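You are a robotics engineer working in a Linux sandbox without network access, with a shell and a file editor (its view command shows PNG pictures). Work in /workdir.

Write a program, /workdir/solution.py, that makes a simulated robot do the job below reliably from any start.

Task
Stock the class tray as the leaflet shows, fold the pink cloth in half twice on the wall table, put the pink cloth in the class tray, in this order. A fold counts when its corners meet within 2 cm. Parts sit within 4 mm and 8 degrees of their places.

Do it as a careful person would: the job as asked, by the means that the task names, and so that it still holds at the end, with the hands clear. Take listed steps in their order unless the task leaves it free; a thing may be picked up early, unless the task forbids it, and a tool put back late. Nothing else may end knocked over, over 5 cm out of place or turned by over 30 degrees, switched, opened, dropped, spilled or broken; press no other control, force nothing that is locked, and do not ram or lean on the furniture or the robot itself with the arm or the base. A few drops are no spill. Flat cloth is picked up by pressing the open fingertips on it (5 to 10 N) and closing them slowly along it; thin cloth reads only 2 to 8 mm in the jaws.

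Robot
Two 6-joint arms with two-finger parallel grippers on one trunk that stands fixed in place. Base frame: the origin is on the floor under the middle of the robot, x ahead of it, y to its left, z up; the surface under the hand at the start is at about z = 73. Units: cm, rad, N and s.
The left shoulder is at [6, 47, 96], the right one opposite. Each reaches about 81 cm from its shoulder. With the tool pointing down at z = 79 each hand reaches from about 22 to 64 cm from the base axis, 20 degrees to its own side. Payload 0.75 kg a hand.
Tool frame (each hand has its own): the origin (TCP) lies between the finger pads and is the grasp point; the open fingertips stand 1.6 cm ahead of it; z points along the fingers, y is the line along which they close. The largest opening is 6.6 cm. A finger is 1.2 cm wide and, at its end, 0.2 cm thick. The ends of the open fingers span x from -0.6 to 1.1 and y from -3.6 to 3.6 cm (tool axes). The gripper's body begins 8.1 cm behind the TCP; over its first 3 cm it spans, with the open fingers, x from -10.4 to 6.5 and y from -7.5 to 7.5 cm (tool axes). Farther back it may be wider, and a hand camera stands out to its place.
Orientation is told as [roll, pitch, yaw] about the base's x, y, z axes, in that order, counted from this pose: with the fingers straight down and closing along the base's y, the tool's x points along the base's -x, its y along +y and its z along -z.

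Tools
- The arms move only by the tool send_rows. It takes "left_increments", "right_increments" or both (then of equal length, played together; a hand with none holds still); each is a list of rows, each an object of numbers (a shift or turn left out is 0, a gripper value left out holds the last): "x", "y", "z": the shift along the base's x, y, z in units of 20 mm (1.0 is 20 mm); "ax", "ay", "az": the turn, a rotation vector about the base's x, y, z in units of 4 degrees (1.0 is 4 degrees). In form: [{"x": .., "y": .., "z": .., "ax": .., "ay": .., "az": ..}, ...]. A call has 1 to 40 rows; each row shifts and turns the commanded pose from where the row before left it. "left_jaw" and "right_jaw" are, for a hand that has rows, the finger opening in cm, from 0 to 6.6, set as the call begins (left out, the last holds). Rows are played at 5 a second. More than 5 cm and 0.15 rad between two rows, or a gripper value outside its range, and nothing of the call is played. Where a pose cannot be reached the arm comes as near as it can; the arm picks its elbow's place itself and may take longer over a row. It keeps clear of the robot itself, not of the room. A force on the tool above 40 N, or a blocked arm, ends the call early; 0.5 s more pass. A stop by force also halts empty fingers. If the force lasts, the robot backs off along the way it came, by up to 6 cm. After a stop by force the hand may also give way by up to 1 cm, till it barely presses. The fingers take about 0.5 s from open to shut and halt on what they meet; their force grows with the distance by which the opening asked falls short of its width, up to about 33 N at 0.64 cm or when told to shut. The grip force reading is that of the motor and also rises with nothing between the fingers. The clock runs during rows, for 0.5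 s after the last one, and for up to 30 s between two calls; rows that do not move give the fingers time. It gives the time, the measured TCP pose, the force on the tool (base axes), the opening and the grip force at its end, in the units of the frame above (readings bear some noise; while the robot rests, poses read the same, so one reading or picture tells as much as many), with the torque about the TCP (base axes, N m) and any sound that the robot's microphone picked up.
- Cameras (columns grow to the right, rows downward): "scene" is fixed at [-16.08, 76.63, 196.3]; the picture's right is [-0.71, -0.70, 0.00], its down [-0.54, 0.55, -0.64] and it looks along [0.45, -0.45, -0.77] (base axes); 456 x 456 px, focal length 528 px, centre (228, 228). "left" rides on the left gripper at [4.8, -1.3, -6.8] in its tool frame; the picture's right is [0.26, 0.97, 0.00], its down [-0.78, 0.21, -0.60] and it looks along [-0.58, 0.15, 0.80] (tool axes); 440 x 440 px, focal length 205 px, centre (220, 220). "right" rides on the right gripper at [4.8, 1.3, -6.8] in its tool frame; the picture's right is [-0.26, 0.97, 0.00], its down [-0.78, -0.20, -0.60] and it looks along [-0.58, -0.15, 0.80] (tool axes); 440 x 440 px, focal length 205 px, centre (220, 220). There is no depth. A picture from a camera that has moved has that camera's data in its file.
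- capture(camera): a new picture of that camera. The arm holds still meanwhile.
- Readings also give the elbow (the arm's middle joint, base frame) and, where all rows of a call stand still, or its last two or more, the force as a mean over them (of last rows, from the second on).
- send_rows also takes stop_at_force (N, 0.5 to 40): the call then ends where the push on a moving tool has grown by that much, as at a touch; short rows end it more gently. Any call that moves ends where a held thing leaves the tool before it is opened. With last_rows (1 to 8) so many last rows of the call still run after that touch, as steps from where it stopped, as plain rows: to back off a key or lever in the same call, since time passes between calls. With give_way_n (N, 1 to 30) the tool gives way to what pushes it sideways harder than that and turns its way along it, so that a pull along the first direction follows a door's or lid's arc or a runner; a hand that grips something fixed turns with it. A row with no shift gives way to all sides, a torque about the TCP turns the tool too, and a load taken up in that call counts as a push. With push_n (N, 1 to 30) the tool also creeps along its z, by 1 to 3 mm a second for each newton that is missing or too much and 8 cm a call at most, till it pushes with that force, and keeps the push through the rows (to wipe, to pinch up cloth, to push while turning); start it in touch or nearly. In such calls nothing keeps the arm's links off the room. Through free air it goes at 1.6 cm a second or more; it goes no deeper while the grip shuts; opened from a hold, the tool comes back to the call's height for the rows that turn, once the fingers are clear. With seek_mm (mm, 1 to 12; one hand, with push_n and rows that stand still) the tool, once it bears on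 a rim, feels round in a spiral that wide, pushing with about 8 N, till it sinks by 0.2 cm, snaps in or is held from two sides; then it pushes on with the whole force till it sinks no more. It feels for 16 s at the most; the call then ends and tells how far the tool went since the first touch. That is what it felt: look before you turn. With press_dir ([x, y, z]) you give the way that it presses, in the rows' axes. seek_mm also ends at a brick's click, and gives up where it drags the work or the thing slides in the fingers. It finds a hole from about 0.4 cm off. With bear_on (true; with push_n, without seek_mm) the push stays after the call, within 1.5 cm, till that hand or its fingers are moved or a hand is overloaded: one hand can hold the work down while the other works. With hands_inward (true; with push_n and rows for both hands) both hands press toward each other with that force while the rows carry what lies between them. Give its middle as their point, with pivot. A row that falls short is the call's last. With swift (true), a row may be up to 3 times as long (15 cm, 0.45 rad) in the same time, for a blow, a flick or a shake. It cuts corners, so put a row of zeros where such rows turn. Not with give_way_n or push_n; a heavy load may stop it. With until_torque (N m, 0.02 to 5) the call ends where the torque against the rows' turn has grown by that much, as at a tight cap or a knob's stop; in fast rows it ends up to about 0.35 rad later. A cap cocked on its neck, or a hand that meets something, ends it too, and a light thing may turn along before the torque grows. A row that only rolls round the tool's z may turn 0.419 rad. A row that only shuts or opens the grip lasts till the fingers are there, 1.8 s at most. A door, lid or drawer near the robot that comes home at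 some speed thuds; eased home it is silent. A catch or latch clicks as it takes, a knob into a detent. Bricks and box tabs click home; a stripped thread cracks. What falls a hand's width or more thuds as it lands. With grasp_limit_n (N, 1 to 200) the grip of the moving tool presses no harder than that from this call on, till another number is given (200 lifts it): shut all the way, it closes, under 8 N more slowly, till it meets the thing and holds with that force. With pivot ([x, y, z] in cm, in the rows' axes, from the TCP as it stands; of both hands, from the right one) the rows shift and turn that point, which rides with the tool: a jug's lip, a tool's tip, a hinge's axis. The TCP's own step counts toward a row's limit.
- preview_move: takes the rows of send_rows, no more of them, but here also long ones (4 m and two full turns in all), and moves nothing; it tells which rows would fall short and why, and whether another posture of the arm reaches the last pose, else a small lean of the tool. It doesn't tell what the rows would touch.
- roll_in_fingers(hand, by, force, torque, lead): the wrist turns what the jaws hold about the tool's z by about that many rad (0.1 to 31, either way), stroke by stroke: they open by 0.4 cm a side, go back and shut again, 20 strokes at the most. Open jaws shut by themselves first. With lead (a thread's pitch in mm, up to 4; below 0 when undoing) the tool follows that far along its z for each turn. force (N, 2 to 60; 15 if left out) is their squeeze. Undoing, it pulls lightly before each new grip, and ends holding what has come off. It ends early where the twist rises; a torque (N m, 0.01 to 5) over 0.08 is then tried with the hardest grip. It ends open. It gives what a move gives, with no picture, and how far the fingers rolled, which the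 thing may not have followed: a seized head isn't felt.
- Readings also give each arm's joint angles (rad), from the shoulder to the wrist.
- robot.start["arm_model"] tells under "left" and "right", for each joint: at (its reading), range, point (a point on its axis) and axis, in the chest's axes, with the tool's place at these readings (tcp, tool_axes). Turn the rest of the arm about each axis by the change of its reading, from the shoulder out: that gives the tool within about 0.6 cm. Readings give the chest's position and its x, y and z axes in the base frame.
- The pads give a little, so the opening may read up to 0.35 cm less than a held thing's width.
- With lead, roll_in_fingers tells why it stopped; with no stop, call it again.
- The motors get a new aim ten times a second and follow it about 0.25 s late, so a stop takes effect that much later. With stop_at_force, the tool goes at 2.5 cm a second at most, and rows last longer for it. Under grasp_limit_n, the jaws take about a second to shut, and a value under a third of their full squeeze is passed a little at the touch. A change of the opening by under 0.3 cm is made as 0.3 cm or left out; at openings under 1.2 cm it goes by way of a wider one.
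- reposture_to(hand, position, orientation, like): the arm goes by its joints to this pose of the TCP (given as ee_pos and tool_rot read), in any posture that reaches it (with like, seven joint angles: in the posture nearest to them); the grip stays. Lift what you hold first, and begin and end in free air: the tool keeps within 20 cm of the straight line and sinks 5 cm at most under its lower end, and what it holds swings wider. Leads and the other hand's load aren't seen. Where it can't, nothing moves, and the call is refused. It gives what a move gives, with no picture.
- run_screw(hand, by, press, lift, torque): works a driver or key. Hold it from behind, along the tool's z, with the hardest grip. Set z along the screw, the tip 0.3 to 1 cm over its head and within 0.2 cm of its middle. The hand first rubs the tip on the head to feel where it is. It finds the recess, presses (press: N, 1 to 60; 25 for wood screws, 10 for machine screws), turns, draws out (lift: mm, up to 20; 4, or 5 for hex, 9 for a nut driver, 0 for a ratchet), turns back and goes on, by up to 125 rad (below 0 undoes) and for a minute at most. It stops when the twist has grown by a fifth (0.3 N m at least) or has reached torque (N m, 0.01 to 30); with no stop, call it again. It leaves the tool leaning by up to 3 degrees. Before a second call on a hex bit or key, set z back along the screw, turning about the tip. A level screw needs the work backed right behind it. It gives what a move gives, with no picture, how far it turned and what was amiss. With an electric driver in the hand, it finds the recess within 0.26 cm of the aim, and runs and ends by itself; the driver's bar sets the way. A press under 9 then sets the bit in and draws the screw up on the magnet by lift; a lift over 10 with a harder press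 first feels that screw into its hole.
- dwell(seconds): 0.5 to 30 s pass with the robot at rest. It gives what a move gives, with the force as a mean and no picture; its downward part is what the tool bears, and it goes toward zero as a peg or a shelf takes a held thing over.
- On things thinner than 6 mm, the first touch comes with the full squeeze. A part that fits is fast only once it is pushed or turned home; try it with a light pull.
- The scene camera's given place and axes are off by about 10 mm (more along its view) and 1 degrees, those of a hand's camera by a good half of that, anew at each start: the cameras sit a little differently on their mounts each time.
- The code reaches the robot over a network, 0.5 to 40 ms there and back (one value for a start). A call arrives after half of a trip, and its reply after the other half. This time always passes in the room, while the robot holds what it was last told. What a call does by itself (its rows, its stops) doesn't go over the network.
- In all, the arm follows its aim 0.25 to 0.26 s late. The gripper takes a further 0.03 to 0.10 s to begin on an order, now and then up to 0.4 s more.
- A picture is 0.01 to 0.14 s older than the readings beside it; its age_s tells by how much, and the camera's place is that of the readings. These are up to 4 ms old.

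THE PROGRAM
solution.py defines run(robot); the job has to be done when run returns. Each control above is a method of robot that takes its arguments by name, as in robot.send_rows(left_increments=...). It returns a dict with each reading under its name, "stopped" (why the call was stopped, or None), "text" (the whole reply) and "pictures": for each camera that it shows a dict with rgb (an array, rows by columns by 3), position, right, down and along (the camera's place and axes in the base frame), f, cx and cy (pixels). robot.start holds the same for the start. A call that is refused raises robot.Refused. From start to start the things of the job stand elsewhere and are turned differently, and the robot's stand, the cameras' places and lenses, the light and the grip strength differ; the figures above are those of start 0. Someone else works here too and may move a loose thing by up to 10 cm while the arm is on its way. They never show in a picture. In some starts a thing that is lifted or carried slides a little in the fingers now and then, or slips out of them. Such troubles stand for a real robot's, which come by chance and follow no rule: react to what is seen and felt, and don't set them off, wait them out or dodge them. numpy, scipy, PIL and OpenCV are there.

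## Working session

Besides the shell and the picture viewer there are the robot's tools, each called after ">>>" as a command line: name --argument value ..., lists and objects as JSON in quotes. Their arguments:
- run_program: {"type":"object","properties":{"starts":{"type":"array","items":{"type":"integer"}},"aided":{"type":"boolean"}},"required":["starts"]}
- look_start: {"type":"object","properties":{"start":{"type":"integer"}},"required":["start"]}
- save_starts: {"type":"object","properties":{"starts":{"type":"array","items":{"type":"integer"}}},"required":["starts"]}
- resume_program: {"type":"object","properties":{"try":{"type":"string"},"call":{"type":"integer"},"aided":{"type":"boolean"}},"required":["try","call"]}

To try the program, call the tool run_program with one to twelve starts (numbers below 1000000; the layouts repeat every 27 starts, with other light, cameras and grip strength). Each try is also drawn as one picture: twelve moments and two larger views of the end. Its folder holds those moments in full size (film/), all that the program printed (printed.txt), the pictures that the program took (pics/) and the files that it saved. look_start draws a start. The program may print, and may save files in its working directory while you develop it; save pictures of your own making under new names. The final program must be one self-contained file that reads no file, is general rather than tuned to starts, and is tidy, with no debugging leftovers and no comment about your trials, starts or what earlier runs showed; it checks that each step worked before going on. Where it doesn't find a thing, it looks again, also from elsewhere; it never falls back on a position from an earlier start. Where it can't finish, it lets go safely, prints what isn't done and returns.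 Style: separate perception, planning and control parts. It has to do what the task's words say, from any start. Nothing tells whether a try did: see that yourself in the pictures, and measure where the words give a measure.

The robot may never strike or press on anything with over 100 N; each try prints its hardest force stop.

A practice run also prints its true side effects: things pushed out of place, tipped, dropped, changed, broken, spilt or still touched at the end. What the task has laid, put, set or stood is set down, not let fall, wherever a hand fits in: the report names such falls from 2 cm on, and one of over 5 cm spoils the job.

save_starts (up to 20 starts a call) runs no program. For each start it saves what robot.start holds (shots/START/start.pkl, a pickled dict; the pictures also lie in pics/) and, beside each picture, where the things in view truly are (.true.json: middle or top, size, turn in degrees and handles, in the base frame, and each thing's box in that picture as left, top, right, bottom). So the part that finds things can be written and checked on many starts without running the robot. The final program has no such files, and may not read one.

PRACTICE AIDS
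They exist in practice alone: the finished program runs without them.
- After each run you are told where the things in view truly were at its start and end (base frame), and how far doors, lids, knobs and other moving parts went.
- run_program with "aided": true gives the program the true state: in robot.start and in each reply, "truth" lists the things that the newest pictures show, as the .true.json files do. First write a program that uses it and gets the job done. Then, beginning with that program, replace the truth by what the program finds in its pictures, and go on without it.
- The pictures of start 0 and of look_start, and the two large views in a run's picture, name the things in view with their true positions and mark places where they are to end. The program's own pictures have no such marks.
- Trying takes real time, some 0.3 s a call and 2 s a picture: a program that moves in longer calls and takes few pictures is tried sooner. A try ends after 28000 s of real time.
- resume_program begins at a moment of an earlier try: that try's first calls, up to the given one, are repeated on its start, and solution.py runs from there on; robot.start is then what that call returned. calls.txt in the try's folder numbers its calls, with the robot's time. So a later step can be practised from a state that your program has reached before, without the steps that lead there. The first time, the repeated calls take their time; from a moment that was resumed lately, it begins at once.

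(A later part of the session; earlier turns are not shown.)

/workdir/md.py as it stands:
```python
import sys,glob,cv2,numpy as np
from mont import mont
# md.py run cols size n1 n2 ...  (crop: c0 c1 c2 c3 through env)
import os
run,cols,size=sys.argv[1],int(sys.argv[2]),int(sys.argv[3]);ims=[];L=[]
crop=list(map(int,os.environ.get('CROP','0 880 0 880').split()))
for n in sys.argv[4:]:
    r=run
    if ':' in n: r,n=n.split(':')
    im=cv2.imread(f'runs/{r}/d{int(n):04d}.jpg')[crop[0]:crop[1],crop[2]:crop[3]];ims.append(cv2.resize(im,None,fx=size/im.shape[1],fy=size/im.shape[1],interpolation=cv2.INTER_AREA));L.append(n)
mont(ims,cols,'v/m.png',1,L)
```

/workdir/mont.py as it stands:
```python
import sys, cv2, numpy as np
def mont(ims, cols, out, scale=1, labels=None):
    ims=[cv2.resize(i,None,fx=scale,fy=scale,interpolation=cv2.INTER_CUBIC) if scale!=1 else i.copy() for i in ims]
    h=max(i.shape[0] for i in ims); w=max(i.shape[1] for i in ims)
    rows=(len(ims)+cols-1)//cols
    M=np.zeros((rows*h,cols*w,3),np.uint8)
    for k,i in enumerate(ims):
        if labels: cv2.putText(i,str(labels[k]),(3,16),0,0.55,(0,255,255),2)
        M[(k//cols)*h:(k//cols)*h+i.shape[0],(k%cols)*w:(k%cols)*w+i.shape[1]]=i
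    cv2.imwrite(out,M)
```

>>> resume_program --try "078_start295" --call 180 --aided true

```text
start 295: the program ran to its end; ended at 289 s after 19 calls; force stops 0; side effects: class cloth is still touched; picture: runs/081_start295/film.png
truly, at the start (base frame, cm): class tray middle [55.2, -39.7, 76.4], turned 82.0 degrees; ribbon spool middle [52.3, 19.5, 74.4], turned 72.0 degrees; ribbon spool middle [34.2, 30.0, 74.5], turned -138.0 degrees; ribbon spool middle [69.3, 24.6, 73.9], turned -137.0 degrees; ribbon spool middle [54.1, 29.6, 74.5], turned -49.0 degrees; ribbon spool middle [36.1, 37.9, 74.5], turned 73.0 degrees; stamen tube middle [43.1, 31.1, 77.0], turned 43.0 degrees; stamen tube middle [64.7, 42.3, 76.4], turned 96.0 degrees; stamen tube middle [71.6, 30.6, 76.4], turned -115.0 degrees; stamen tube middle [52.7, 38.8, 77.0], turned 120.0 degrees; tint pot middle [69.7, 37.6, 75.1], turned 103.0 degrees; tint pot middle [46.1, 36.6, 75.7], turned -96.0 degrees; pink cloth middle [45.7, -3.5, 73.1], its own corners [[31.8, 13.0, 73.1], [31.7, -20.2, 73.1], [59.4, -19.6, 73.1], [59.6, 12.5, 73.1]], 98% lying open; wall table top [51.0, -5.0, 73.0], turned -90.0 degrees; class tray top [60.9, -40.5, 73.5], turned 82.0 degrees; leaflet middle [67.0, -2.7, 87.7], turned -92.0 degrees
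truly, at the end (base frame, cm): class tray middle [55.2, -39.7, 76.4], turned 82.0 degrees; ribbon spool middle [52.3, 19.6, 74.4], turned 72.0 degrees; ribbon spool middle [34.2, 30.0, 74.5], turned -138.0 degrees; ribbon spool middle [69.3, 24.6, 73.9], turned -137.0 degrees; ribbon spool middle [54.1, 29.6, 74.5], turned -49.0 degrees; ribbon spool middle [36.1, 37.9, 74.5], turned 73.0 degrees; stamen tube middle [43.1, 31.1, 77.0], turned 43.0 degrees; stamen tube middle [64.7, 42.3, 76.4], turned 96.0 degrees; stamen tube middle [71.6, 30.6, 76.4], turned -115.0 degrees; stamen tube middle [52.7, 38.8, 77.0], turned 120.0 degrees; tint pot middle [69.7, 37.6, 75.1], turned 103.0 degrees; tint pot middle [46.1, 36.6, 75.7], turned -96.0 degrees; pink cloth middle [47.9, 11.8, 87.6], its own corners [[47.7, 16.3, 80.5], [47.8, 16.5, 78.8], [48.8, 17.0, 79.4], [47.6, 14.4, 80.4]], 10% lying open; wall table top [51.0, -5.0, 73.0], turned -90.0 degrees; class tray top [60.9, -40.5, 73.5], turned 82.0 degrees; parts board middle [47.2, 29.5, 74.1], turned -90.0 degrees
```

```bash
cd /workdir; for r in 079 080 081; do cat runs/${r}_start295/out.txt | cut -c1-210; done
```

```text
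variant s62,3
clear -0.43 -0.47 [ 1.24  0.97  1.43 -1.95  0.59  0.77]
low [-0.11 -0.07  0.06] [-4.2 -9.   6.3]
P 184 low 16.0 5.5 -0.0 | 16.4 6.3 -0.0 | 17.0 5.1 0.3 | 15.9 5.3 -0.1 spread 1.4 6.60 tip [-0.07 -0.04  2.96]
P 186 under 16.0 5.5 -0.0 | 16.4 6.3 -0.0 | 17.0 5.1 0.3 | 15.9 5.3 -0.1 spread 1.4 6.57 tip [2.11 1.89 2.81] miss [-0.38  0.13 -0.09]
P 188 under 16.0 5.5 -0.0 | 16.4 6.3 -0.0 | 17.0 5.0 0.3 | 16.0 5.3 -0.1 spread 1.5 6.57 tip [3.5  2.87 2.82] miss [-0.22  0.26 -0.09]
P 195 spine 16.3 5.5 -0.0 | 17.1 6.1 -0.0 | 17.6 4.9 0.2 | 16.2 5.3 -0.1 spread 1.5 0.27 tip [3.25 2.38 2.13]
P 197 hang 2.6 1.8 -13.5 | 2.9 2.0 -15.2 | 3.2 2.1 -14.7 | 2.4 0.8 -13.4 spread 2.2 0.27 tip [0. 0. 0.]
len [13.84 15.58 15.17 13.61]
P 199 side 2.7 1.8 -13.4 | 2.9 2.1 -15.1 | 3.3 2.2 -14.6 | 2.5 0.8 -13.3 spread 2.3 6.60 tip [ -8.44  18.63 -10.82]
end 199 290.30 65.68 1.02
variant b3
pose [ 0.07  0.35 -0.93] [ 1.02  1.16  0.73  0.16  0.92 -0.52]
P 185 low 15.9 4.9 -0.0 | 16.3 5.7 -0.0 | 16.9 4.5 0.3 | 15.8 4.7 -0.1 spread 1.4 4.50 tip [ 0.82 -0.01  0.08] miss [ 0.08  0.06 -0.02]
P 187 close 15.7 4.9 -0.0 | 16.2 5.6 -0.0 | 16.8 4.4 0.3 | 15.6 4.7 -0.1 spread 1.4 3.48 tip [ 1.13 -0.05  0.09] miss [-0.1   0.07 -0.01]
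P 189 close 15.8 4.9 -0.0 | 16.3 5.7 -0.0 | 16.9 4.5 0.3 | 15.7 4.8 -0.1 spread 1.4 2.31 tip [ 1.81 -0.11  0.22] miss [0.08 0.05 0.12]
P 191 close 16.3 4.9 -0.0 | 16.9 5.7 -0.0 | 17.5 4.5 0.3 | 16.3 4.8 -0.1 spread 1.4 1.32 tip [ 2.36 -0.16  0.32] miss [0.13 0.06 0.22]
P 193 close 17.2 4.8 -0.0 | 17.7 5.5 -0.0 | 18.2 4.3 0.2 | 17.1 4.6 -0.1 spread 1.3 0.24 tip [ 2.95 -0.11  0.29] miss [-0.04  0.19  0.19]
P 195 spine 17.2 4.8 -0.0 | 17.8 5.5 -0.0 | 18.3 4.3 0.2 | 17.2 4.6 -0.1 spread 1.3 0.24 tip [ 3.03 -0.1   0.32]
P 197 hang -0.8 6.3 -15.5 | -0.2 5.8 -15.5 | 4.7 6.5 -13.9 | -1.8 4.8 -15.4 spread 6.9 0.24 tip [0. 0. 0.]
len [16.78 16.59 16.08 16.27]
P 199 side -1.2 6.2 -15.5 | -0.5 5.8 -15.5 | 4.1 6.6 -14.0 | -2.2 4.6 -15.4 spread 6.8 6.60 tip [ -8.62  29.31 -10.34]
end 199 284.50 53.87 0.71
variant t52,4
clear 1.76 -0.62 [ 1.28  1.06  1.08 -1.17  0.79  0.2 ]
low [-0.11 -0.02  0.13] [ -5.1 -14.    5.3]
P 184 low 16.0 5.5 -0.0 | 16.4 6.3 -0.0 | 17.0 5.1 0.3 | 15.9 5.3 -0.1 spread 1.4 6.60 tip [0.4  0.14 2.73]
P 186 under 16.0 5.5 -0.0 | 16.4 6.3 -0.0 | 17.0 5.1 0.3 | 15.9 5.3 -0.1 spread 1.4 6.60 tip [3.62 1.23 2.47] miss [-0.23  0.04 -0.13]
P 188 under 16.5 5.4 -0.0 | 16.9 6.1 -0.0 | 17.5 4.9 0.3 | 16.4 5.2 -0.1 spread 1.4 6.60 tip [5.63 1.86 2.62] miss [-0.04  0.26 -0.08]
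P 195 spine 16.9 5.3 -0.0 | 17.6 6.0 -0.0 | 18.2 4.7 0.2 | 16.8 5.2 -0.1 spread 1.5 0.24 tip [4.58 1.47 1.56]
P 197 hang 0.7 3.8 -12.4 | 0.8 4.0 -14.1 | 1.8 4.5 -13.6 | 0.7 2.3 -12.5 spread 2.7 0.24 tip [0. 0. 0.]
len [13.02 14.71 14.47 12.76]
P 199 side 0.7 3.9 -12.5 | 0.8 4.1 -14.2 | 1.8 4.6 -13.6 | 0.6 2.0 -12.6 spread 3.0 6.60 tip [-10.53  20.92 -10.44]
end 199 288.80 82.02 0.68
```

```bash
cd /workdir && python md.py 079_start295 5 320 186 188 195 197 199 081_start295:186 081_start295:188 081_start295:195 081_start295:197 081_start295:199 080_start295:187 080_start295:191 080_start295:195 080_start295:197 080_start295:199
```

```text
(no output)
```

View /workdir/v/m.png

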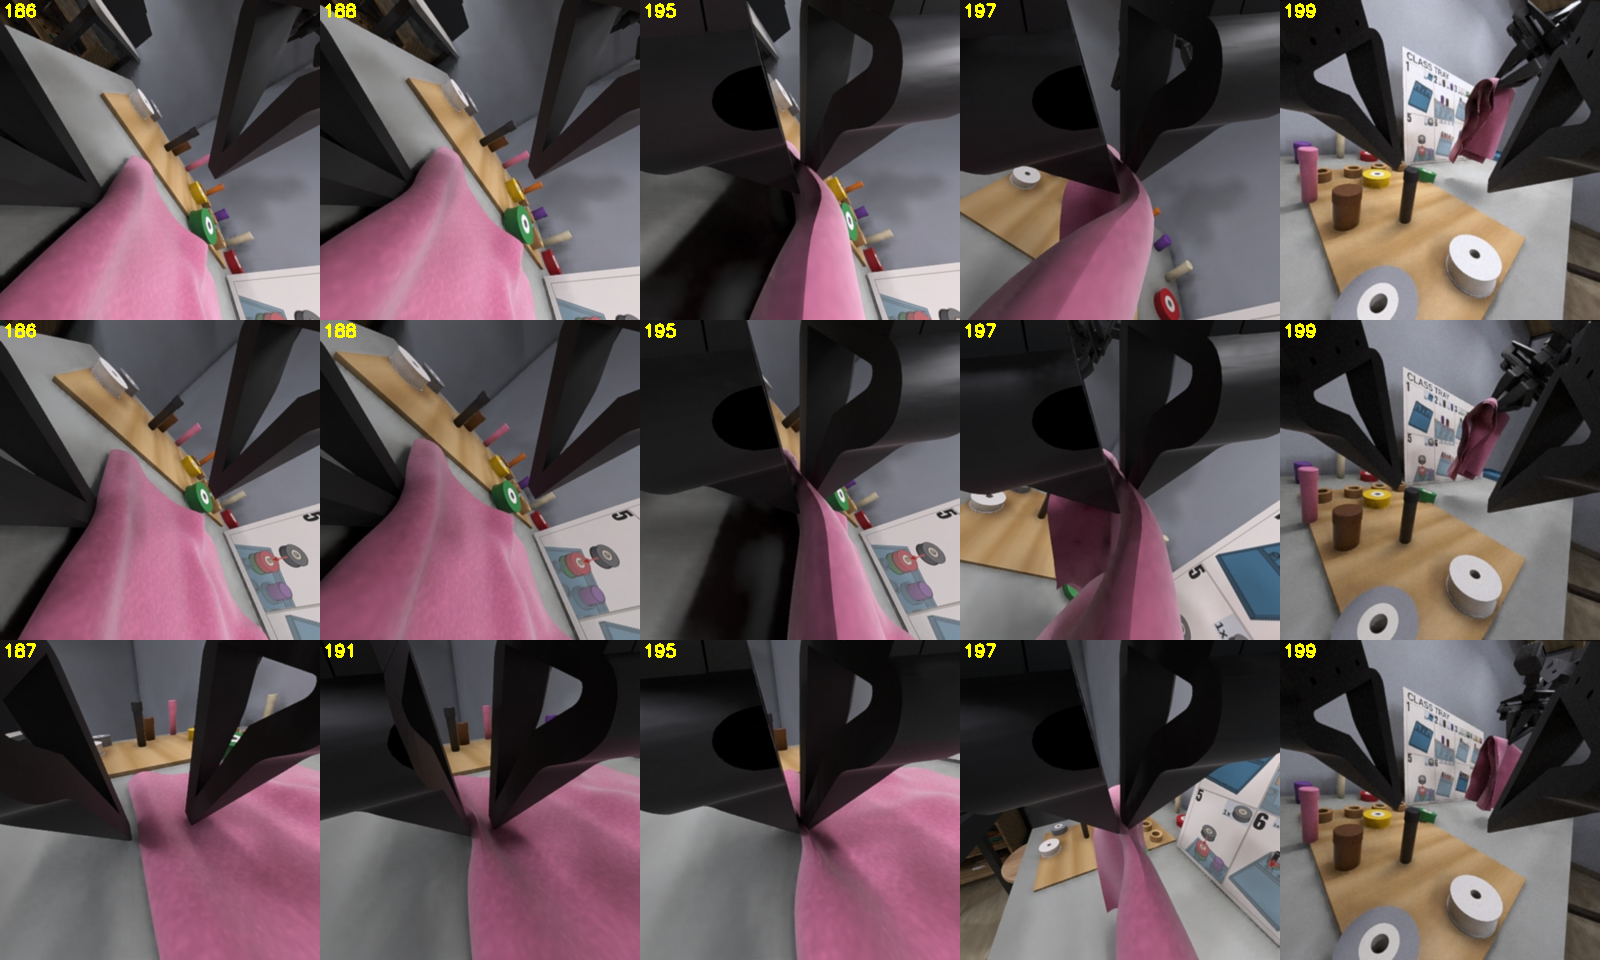

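```bash
cd /workdir && python t47.py 078; grep -hE "corner \[|free end" runs/078_start{291,295,306,283}/out.txt | cut -c1-170; cat t48.py | head -30
```

```text
078_277  1 hang [ 12.6  12.7  12.8  12.7] strip [-0.2  0.3] x [ 0.9  0.1  0.8] y [-0.2  0.6 -0.2] 1.1 tray [ 0.4  0.4 -0.2] [ 0.1 -0.2 -0.1] 0.6 0.27
078_280  1 hang [ 12.7  12.8  12.5  12.4] strip [ 0.1  0.3] x [ 0.4  0.6  1.2] y [ 0.0  1.2  0.2] 1.3 tray [ 0.8  0.7  0.2] [-0.5 -0.5 -0.2] 0.9 0.43
078_283  1 hang [ 12.9  13.1  12.8  12.6] strip [ 1.3  1.4] x [-0.2 -0.2 -0.5] y [ 1.3  2.1  0.6] 2.1 tray [ 1.5  1.5  0.9] [-0.8 -0.6 -1.5] 1.7 0.18
078_286  1 hang [ 12.5  12.7  12.6  12.5] strip [-0.5  0.9] x [ 0.8 -0.2  0.5] y [-0.4  0.4 -0.6] 1.3 tray [ 0.4  0.3 -0.5] [-0.4 -0.2  0.0] 1.0 0.23
078_290  1 hang [ 12.2  12.3  12.7  12.5] strip [-0.4  0.3] x [ 0.3  0.0 -0.1] y [-0.3  0.1 -0.2] 0.5 tray [ 0.3 -0.3 -1.1] [-0.3  0.5  0.8] 1.8 0.26
078_291  1 hang [ 12.4  12.5  12.6  12.4] strip [ 0.0  0.1] x [ 0.7  0.4  1.7] y [ 0.1  0.3  0.0] 1.7 tray [ 0.3  2.5  2.0] [ 0.1  0.1  0.0] 2.5 0.23
078_293  1 hang [ 12.4  12.4  13.0  12.8] strip [-0.4  0.8] x [ 0.6  0.3  0.8] y [-0.2  0.6  0.0] 0.9 tray [ 0.4  0.0 -0.3] [-0.1  0.5  0.1] 0.7 0.40
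078_295  1 hang [ 13.0  13.0  12.5  12.2] strip [ 0.3  1.6] x [ 0.1  0.5  1.1] y [ 0.2  1.0 -0.2] 1.3 tray [ 1.6  1.5  1.6] [-3.5 -3.2 -3.4] 3.8 0.15 lie wholly in the tray's big compartment
078_304  3 hang [ 12.7  12.7  12.8  12.5] strip [-0.2  0.1] x [ 0.9  0.3  0.9] y [-0.1  0.6 -0.1] 0.9 tray [ 0.5  0.1 -0.2] [-0.1  0.4 -2.1] 2.5 0.34
078_306  1 hang [ 12.3  12.5  12.4  12.3] strip [-0.4  1.2] x [ 0.5  0.9  1.3] y [-0.3  0.1 -0.3] 1.3 tray [ 0.8  0.9  0.4] [-1.1 -1.3 -1.3] 1.6 0.42
  168 free end [53.19 16.06 52.85  2.04 53.43 16.09] T 52.7 16.9 73.1 | 45.0 14.9 84.7 | 45.1 13.9 85.1 | 52.0 16.9 73.1 spread 14.5
  170 corner [53.4  16.35  0.24  0.3 ] T 52.8 17.1 73.1 | 51.2 16.4 76.0 | 52.0 16.1 76.4 | 52.0 17.0 73.1 spread 3.5
  163 free end [52.77 15.16 51.95  0.9  53.07 15.17] T 53.3 15.2 73.1 | 46.7 14.2 85.0 | 46.4 13.1 84.6 | 53.2 14.9 73.1 spread 13.6
  165 corner [52.79 14.95  0.28  0.03] T 53.3 15.1 73.1 | 52.2 14.8 76.0 | 52.5 13.9 76.0 | 53.2 14.9 73.1 spread 3.2
  170 free end [53.31 15.8  53.32  2.08   nan   nan] T 53.8 16.7 73.1 | 46.5 14.5 85.1 | 46.2 13.6 85.4 | 53.3 17.2 73.1 spread 14.8
  172 corner [53.45 15.92  0.24  0.27] T 53.9 16.8 73.1 | 52.8 16.2 76.1 | 53.4 15.5 76.8 | 53.3 17.2 73.1 spread 4.1
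  170 free end [52.86 16.43 52.33  1.95 53.25 16.46] T 53.3 16.9 73.1 | 46.8 14.6 85.1 | 46.1 13.2 82.9 | 53.4 15.7 73.1 spread 13.8
  172 corner [nan nan nan nan] T 53.3 16.9 73.1 | 52.8 16.8 75.6 | 51.5 14.7 74.9 | 53.4 15.7 73.1 spread 3.4
from lib import *
np.set_printoptions(precision=1,suppress=True,linewidth=170)
K=Kinematics('left');xf=27.25
table=Box(Pose([0,0,0]),(xf,-50,70.5),(80,55,73));edge=np.array([xf,16.2,73])
places = np.array([[-1.9, 6, 6], [-2.0, 4, 1], [-1.9, 2.5, -2.2], [-1.7, -0.3, -2.5], [-1.6, -1.7, -2.5]])
for inward,az,roll in [(0,83,0),(0.2,88,0),(0,83,10),(0,83,20),(0,83,30),(0,80,20),(0,78,30)]:
    P=[holding_pose(K,edge+p+inward*AHEAD,43,roll,6.0,az) for p in places]
    H=[p(hand_points(6.0)) for p in P]
    low=[h[h[:,2]<83] for h in H]
    print(inward,az,roll,np.array([table.distance(h).min() for h in H]),np.array([l[:,0].min() for l in low]),K.inverse(P[-1]),H[-1][H[-1][:,0].argmin()])
```

```bash
cd /workdir && cat t22.py | head -40; grep -n "def contains" -A6 src/e_room.py; grep -n "class Tray" -A32 src/e_room.py; cat src/c_cloth.py
```

```text
from lib import *
import json,glob,pickle
np.set_printoptions(precision=1,suppress=True,linewidth=200)
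def layout(k):
    T={}
    for f in glob.glob(f'shots/{k}/pics/*.true.json')+glob.glob(f'shots/{k}/*.true.json'):
        d=json.load(open(f))
        for t in (d if isinstance(d,list) else d.get('things',d)):
            T[(t['name'],str(t.get('centre',t.get('top'))))]=t
    return list(T.values())
if __name__=='__main__':
    for t in layout(0): print({k:v for k,v in t.items() if k!='box'})
98:    def contains(self, points):
99-        """Whether all the points lie over the big compartment."""
100-        u, v, _ = self.pose.local(points).T
101-        return u.min() > -self.LENGTH and u.max() < self.DIVIDER[1] and abs(v).max() < self.WIDTH
102-
103-    def edges(self, eye, stock):
104-        """Visible edge points of tray and stock in the tray's frame: tangents, and which measure rises toward which side."""
76:class Tray:
77-    """The class tray; its axes are: toward the rack, left, up."""
78-
79-    LENGTH, WIDTH, FLOOR, RIM = 17.5, 11.45, 0.5, 2.05
80-    DIVIDER, COMPARTMENT = (5.48, 6.11, 2.22), -5.75
81-    PEGS, PEG_RADIUS, PEG_TOP = np.array([(13.54, 7.8, 0.0), (13.54, -7.8, 0.0)]), 0.41, 6.47
82-    CUPS = ([(np.array([14.03, v, 0]), 1.33, 1.72, 1.83) for v in (2.19, -2.19)]
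83-            + [(np.array([8.26, v, 0]), 0.82, 1.21, 2.76) for v in (6.9, 2.3, -2.3, -6.9)])
84-    BRIGHT, BLUE, WOOD, ANY = range(4)
85-
86-    def __init__(self, pose, fit=0.0):
87-        self.pose, self.fit = pose, fit
88-
89-    def solids(self):
90-        u, v, pose = self.LENGTH, self.WIDTH, self.pose
91-        return ([Box(pose, (-u, -v, -2), (u, v, self.FLOOR)),
92-                 Box(pose, (self.DIVIDER[0], -v, 0), (self.DIVIDER[1], v, self.DIVIDER[2]))]
93-                + [Box(pose, (-u, side - 0.25, 0), (u, side + 0.25, self.RIM)) for side in (0.25 - v, v - 0.25)]
94-                + [Box(pose, (end - 0.25, -v, 0), (end + 0.25, v, self.RIM)) for end in (0.25 - u, u - 0.25)]
95-                + [Cylinder(pose(peg), pose.R[:, 2], self.PEG_RADIUS, 0, self.PEG_TOP) for peg in self.PEGS]
96-                + [Cylinder(pose(cup), pose.R[:, 2], outer, 0, top, inner) for cup, inner, outer, top in self.CUPS])
97-
98-    def contains(self, points):
99-        """Whether all the points lie over the big compartment."""
100-        u, v, _ = self.pose.local(points).T
101-        return u.min() > -self.LENGTH and u.max() < self.DIVIDER[1] and abs(v).max() < self.WIDTH
102-
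103-    def edges(self, eye, stock):
104-        """Visible edge points of tray and stock in the tray's frame: tangents, and which measure rises toward which side."""
105-        edges = []
106-
107-        def add(points, tangents, toward, facing, measure):
108-            shown = (unit(eye - points) * facing).sum(1) > 0.1
# ======================================================================================
# Perception: the cloth, and the arms' joint offsets from its edges
# ======================================================================================

CLOTH_Z = TABLE_Z + 0.12


def cloth_mask(view, least=1500):
    red, blue = chroma(view.rgb)
    pink = (red > 0.28) & (red < 1.15) & (blue > 0.02) & (blue < red * 0.85) & (view.rgb[..., 0] > 55)
    mask = cv2.morphologyEx(pink.astype(np.uint8), cv2.MORPH_OPEN, np.ones((3, 3)))
    _, labels, stats, _ = cv2.connectedComponentsWithStats(mask)
    return (mask & (stats[:, cv2.CC_STAT_AREA] >= least)[labels]).astype(np.uint8)


def cloth_outline(view):
    """Pixels on the cloth's outline, with the outward normals."""
    pixels, normals = [np.zeros((0, 2))], [np.zeros((0, 2))]
    for contour in cv2.findContours(cloth_mask(view), cv2.RETR_EXTERNAL, cv2.CHAIN_APPROX_NONE)[0]:
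        line = contour[:, 0].astype(float)
        along = unit(np.roll(line, -5, 0) - np.roll(line, 5, 0))
        pixels.append(line[::4])
        normals.append((along[:, ::-1] * [-1, 1])[::4])
    pixels, normals = np.vstack(pixels), np.vstack(normals)
    seen = view.sees(pixels) & view.sees(pixels + 4 * normals)
    pixels, normals = pixels[seen], normals[seen]
    if not len(pixels):
        return pixels, normals
    profiles = view.profiles(pixels, normals, 3)
    offsets, strength = peaks(rises(profiles[..., 1] - profiles[..., 0]))
    inside, outside = profiles[:, 0], profiles[:, -1]
    clean = (strength > 5) & (outside.mean(1) > 0.4 * inside.mean(1)) & (chroma(outside)[0] < 0.62 * chroma(inside)[0])
    return (pixels + normals * offsets[:, None])[clean], normals[clean]


def table_gains(views):
    """Colour gains that make the table top round the cloth neutral."""
    colours = []
    for view in views:
        pixels, normals = cloth_outline(view)
        colours.append(view.sample(pixels + 5 * normals))
    colours = np.vstack(colours)
    return 1 / np.median(colours / colours.mean(1, keepdims=True), 0)


def find_offsets(camera, views):
    """The joint offsets that make the open cloth's four edges agree in all views, and its corners."""
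    outlines = [cloth_outline(view) for view in views]
    points = [view.on_level(pixels, CLOTH_Z) for view, (pixels, _) in zip(views, outlines)]
    tangents = [unit(view.on_level(pixels + normals[:, ::-1] * [-1, 1], CLOTH_Z) - p)
                for view, (pixels, normals), p in zip(views, outlines, points)]
    facing = np.concatenate([np.arctan2(t[:, 0], -t[:, 1]) for t in tangents])
    if len(facing) < 200:
        raise Trouble("the cloth is not in sight")
    yaw = np.angle(np.exp(4j * facing).sum()) / 4
    sides = np.round((facing - yaw) / (pi / 2)).astype(int) % 4
    usable = np.cos(4 * (facing - yaw)) > 0.3
    if min(np.bincount(sides[usable], minlength=4)) < 10:
        raise Trouble("an edge of the cloth is not in sight")
    points = np.vstack(points)
    middle = np.median(points, 0)
    ranges = np.concatenate([norm(v.on_level(o[0], CLOTH_Z) - v.camera.p, axis=1) for v, o in zip(views, outlines)])
    angles = yaw + np.arange(4) * pi / 2
    spans = [np.median((points[usable & (sides == k)] - middle) @ heading(angles[k])) for k in range(4)]

    def misses(x):
        for view in views:
            camera.place(view, x[:6])
        flat = np.vstack([view.on_level(pixels, CLOTH_Z) for view, (pixels, _) in zip(views, outlines)]) - middle
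        across = flat[:, 0] * np.cos(x[6:10])[sides] + flat[:, 1] * np.sin(x[6:10])[sides] - x[10:][sides]
        return (across * views[0].f / ranges)[usable]

    x = np.r_[np.zeros(6), angles, spans]
    stiffness = np.r_[200, 60, 60, 60, 60, 20, np.full(4, 1.0), np.full(4, 0.01)]
    start = x.copy()
    for scale in (12, 6, 3, 1.5, 0.8, 0.8):
        now = misses(x)
        slopes = np.stack([(misses(x + 1e-4 * e) - now) / 1e-4 for e in np.eye(14)], 1)
        x += robust_step(slopes, -now, np.ones(len(now)), scale, stiffness, start - x)
    lines = np.c_[np.cos(x[6:10]), np.sin(x[6:10])]
    corners = [np.r_[np.linalg.solve(lines[[k - 1, k]], x[10:][[k - 1, k]]), 0] + middle for k in range(4)]
    return x[:6], np.array(corners)


def waist_offsets(shoulders, corners):
    """The turn of each arm about its waist that makes both see the cloth in the same place, and how far they still differ."""
    left, right = corners
    right = min((np.roll(right, k, 0) for k in range(4)), key=lambda c: norm(c - left))
    swing = np.transpose([way * np.cross(UP, c - shoulder)[:, :2].ravel() for way, shoulder, c in zip((1, -1), shoulders, (left, right))])
    apart = (right - left)[:, :2].ravel()
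    turns = robust_step(swing, apart, np.ones(8), 0.2, [1.0, 1.0], np.zeros(2))
    return turns, abs(apart - swing @ turns).max()


def find_all_offsets(cameras, shots, widths):
    """Each arm's joint offsets and true views, from its shots of the cloth: (picture, read tool pose, joint angles)."""
    offsets, views, corners = [], [], []
    for camera, own, width in zip(cameras, shots, widths):
        pictures, tools, angles = zip(*own)
        camera.find_mount(pictures, tools, width)
        camera.gains = np.ones(3)
        camera.gains = table_gains([camera.view(picture, q, 0, width) for picture, q in zip(pictures, angles)])
        views.append([camera.view(picture, q, 0, width) for picture, q in zip(pictures, angles)])
        for found, result in zip((offsets, corners), find_offsets(camera, views[-1])):
            found.append(result)
    turns, disagreement = waist_offsets([camera.kinematics.shoulder for camera in cameras], corners)
    if not disagreement < 1.2:
        raise Trouble("the two hands' cameras do not agree on where the cloth is")
    for camera, own, turn, own_views in zip(cameras, offsets, turns, views):
        own[0] = turn * camera.kinematics.sign
        for view in own_views:
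            camera.place(view, own)
    return offsets, views


def edge_points(views):
    """Points on the cloth's outline on the table, with their outward directions."""
    points, facing = [], []
    for view in views:
        pixels, normals = cloth_outline(view)
        flat = view.on_level(pixels, CLOTH_Z)
        along = unit(view.on_level(pixels + normals[:, ::-1] * [-1, 1], CLOTH_Z) - flat)
        points.append(flat)
        facing.append(np.cross(UP, along))
    return np.vstack(points), np.vstack(facing)


def find_cloth(views, beyond=0.0):
    """The corners, anticlockwise from the near right one, from the outline beyond this x; not a number where an edge is not seen."""
    points, facing = edge_points(views)
    points, facing = points[points[:, 0] > beyond], facing[points[:, 0] > beyond]
    lines = np.full((4, 3), np.nan)
    yaw = np.angle(np.exp(4j * np.arctan2(facing[:, 1], facing[:, 0])).sum()) / 4
    for k in range(4):
        normal = heading(yaw + pi + k * pi / 2)
        along, side = np.cross(UP, normal), points[facing @ normal > 0.87]
        if len(side) >= 6:
            middle = np.median(side, 0)
            shift, slope = robust_step(np.c_[np.ones(len(side)), (side - middle) @ along], (side - middle) @ normal,
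                                       np.ones(len(side)), 0.15, [0.01, 3.0], np.zeros(2))
            normal = normal - slope * along
            lines[k] = normal[0], normal[1], -normal @ middle - shift
    meetings = np.cross(lines, np.roll(lines, -1, 0))
    return np.c_[meetings[:, :2] / meetings[:, 2:], np.full(4, CLOTH_Z)]


def open_corner(view, near):
    """The far left corner of cloth that lies flat near a point; not a number if there is none."""
    rows, columns = np.nonzero(cloth_mask(view) & view.free)
    points = view.on_level(np.c_[columns, rows], CLOTH_Z)
    points = points[norm(points - near, axis=1) < 5]
    corner = points[np.argmax(points @ [1, 1, 0])] if len(points) else np.full(3, np.nan)
    return corner if norm(corner - near) < 4 and view.sees(view.project(corner + 0.3 * circle(4))).all() else np.full(3, np.nan)


def cloth_size(corners):
    """Its depth and its width."""
    sides = norm(np.roll(corners, -1, 0) - corners, axis=1)
    return (sides[:2] + sides[2:]) / 2
```

```bash
cd /workdir && cp -r src src_bak_081 && cat t34.py && python t34.py | head -30
```

```text
from t22 import *
for k in range(27):
    T=layout(k);g=lambda n:[t for t in T if n in t['name']]
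    s=str(k)
    if g('wall table'): tb=g('wall table')[0];s+=f" xf {tb['top'][0]-23.75:.1f} ty {tb['top'][1]}"
    if g('cloth') : o=np.array(g('cloth')[0]['own_corners']);s+=f" cloth {o[:,:2].mean(0)} yaw {degrees(bearing(o[0]-o[1]))-90:.0f}"
    tr=[t for t in g('class tray') if 'centre' in t]
    if tr:
        tr=tr[0];P=Pose([*tr['centre'][:2],73],rot_z(radians(tr['yaw']+90)));q=P([[u,v,0] for u in(-17.5,17.5) for v in(-11.45,11.45)]);q=q[np.argsort(-q[:,1])[:2]];q=q[np.argsort(q[:,0])];s+=f" rim {q[:,:2].ravel()}"
    b=[t for t in g('board') if 'centre' in t]
    if b: s+=f" board {b[0]['centre'][:2]} {b[0].get('yaw')}"
    print(s)
0 xf 32.2 ty 5.0 cloth [49.   2.8] yaw -1 rim [ 36.5 -17.3  71.5 -19.2]
1 xf 32.2 ty 5.0 cloth [51.6  3.6] yaw 3 rim [ 40.4 -20.   75.4 -18.7] board [52.2, 39.5] -90.0
2 xf 32.2 ty 10.0 cloth [48.7  8.3] yaw -3 rim [ 38.9 -14.1  73.9 -12.2]
3 xf 27.4 ty 5.0 cloth [45.4  3.8] yaw 6 rim [ 34.4 -20.1  69.4 -20.1] board [46.7, 38.9] -90.0
4 xf 32.2 ty 5.0 cloth [48.2  7.9] yaw -1 rim [ 37.4 -18.7  72.4 -18. ]
5 cloth [46.6 11.3] yaw 0 rim [ 39.9 -14.8  74.9 -12.9] board [52.2, 44.5] -90.0
6 xf 27.2 ty 0.0 cloth [45.6  1.4] yaw -0 rim [ 35.5 -25.5  70.3 -21.9] board [47.2, 34.5] -90.0
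7 xf 27.4 ty 10.0 cloth [42.4 10.3] yaw 1 rim [ 37.2 -14.9  72.2 -15.6] board [47.2, 44.5] -90.0
8 xf 27.2 ty 0.0 cloth [44.6 -2.9] yaw 3 rim [ 33.5 -23.2  68.5 -21.9] board [47.2, 34.5] -90.0
9 xf 32.4 ty 5.0 cloth [46.5  1.1] yaw -1 rim [ 37.8 -18.1  72.8 -17.4] board [52.2, 39.5] -90.0
10 cloth [50.5 -5.7] yaw -6 rim [ 39.5 -27.9  74.5 -27.9]
11 xf 27.4 ty 10.0 cloth [44.2  8.6] yaw 5 rim [ 32.2 -14.7  67.2 -15.4]
12 xf 27.2 ty 0.0 cloth [43.4 -0.2] yaw -1 rim [ 29.9 -25.3  64.9 -22.9] board [47.2, 34.5] -90.0
13 xf 27.2 ty 0.0 cloth [42.8 -2.9] yaw -1 rim [ 32.9 -22.6  67.9 -24.5] board [47.2, 34.5] -90.0
14 xf 32.2 ty 5.0 cloth [50.6  6.5] yaw -0 rim [ 36.5 -17.4  71.5 -17.4] board [52.2, 39.5] -90.0
15 cloth [49.6  2.7] yaw 6 rim [ 36.8 -18.2  71.8 -17.5] board [52.2, 39.5] -90.0
16 cloth [50.6  6.5] yaw -0 rim [ 36.1 -20.6  70.9 -17. ] board [52.2, 39.5] -90.0
17 xf 32.4 ty 5.0 cloth [49.   1.7] yaw 5 rim [ 36.3 -18.4  71.3 -16.5] board [52.2, 39.5] -90.0
18 xf 32.4 ty 5.0 cloth [48.1  2.9] yaw -3 rim [ 35.  -18.   70.  -18.7] board [52.2, 39.5] -90.0
19 xf 27.2 ty 10.0 cloth [41.9 11.3] yaw -2 rim [ 35.9 -15.6  70.9 -14.9] board [47.2, 44.5] -90.0
20 cloth [48.6 -1.7] yaw -9 rim [ 36.3 -22.4  71.3 -24.3]
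21 xf 27.2 ty 0.0 cloth [44.1  4. ] yaw 6 rim [ 30.  -22.7  65.  -24.6]
22 xf 27.4 ty 10.0 cloth [45.2  8.8] yaw -0 rim [ 37.9 -11.4  72.7 -14.4]
23 xf 32.4 ty 15.0 cloth [51.  11.4] yaw -1 rim [38.4 -8.9 73.4 -9.6] board [52.9, 49.6] -91.0
24 xf 32.2 ty 5.0 cloth [50.6  6.5] yaw -0 rim [ 43.3 -15.9  78.1 -18.9]
25 xf 27.2 ty -5.0 cloth [45.6 -3.6] yaw -0 rim [ 39.5 -25.9  74.1 -30.8] board [47.2, 29.5] -90.0
26 xf 32.4 ty 5.0 cloth [46.6  1.1] yaw 1 rim [ 43.1 -16.5  77.9 -19.5] board [52.2, 39.5] -90.0
```

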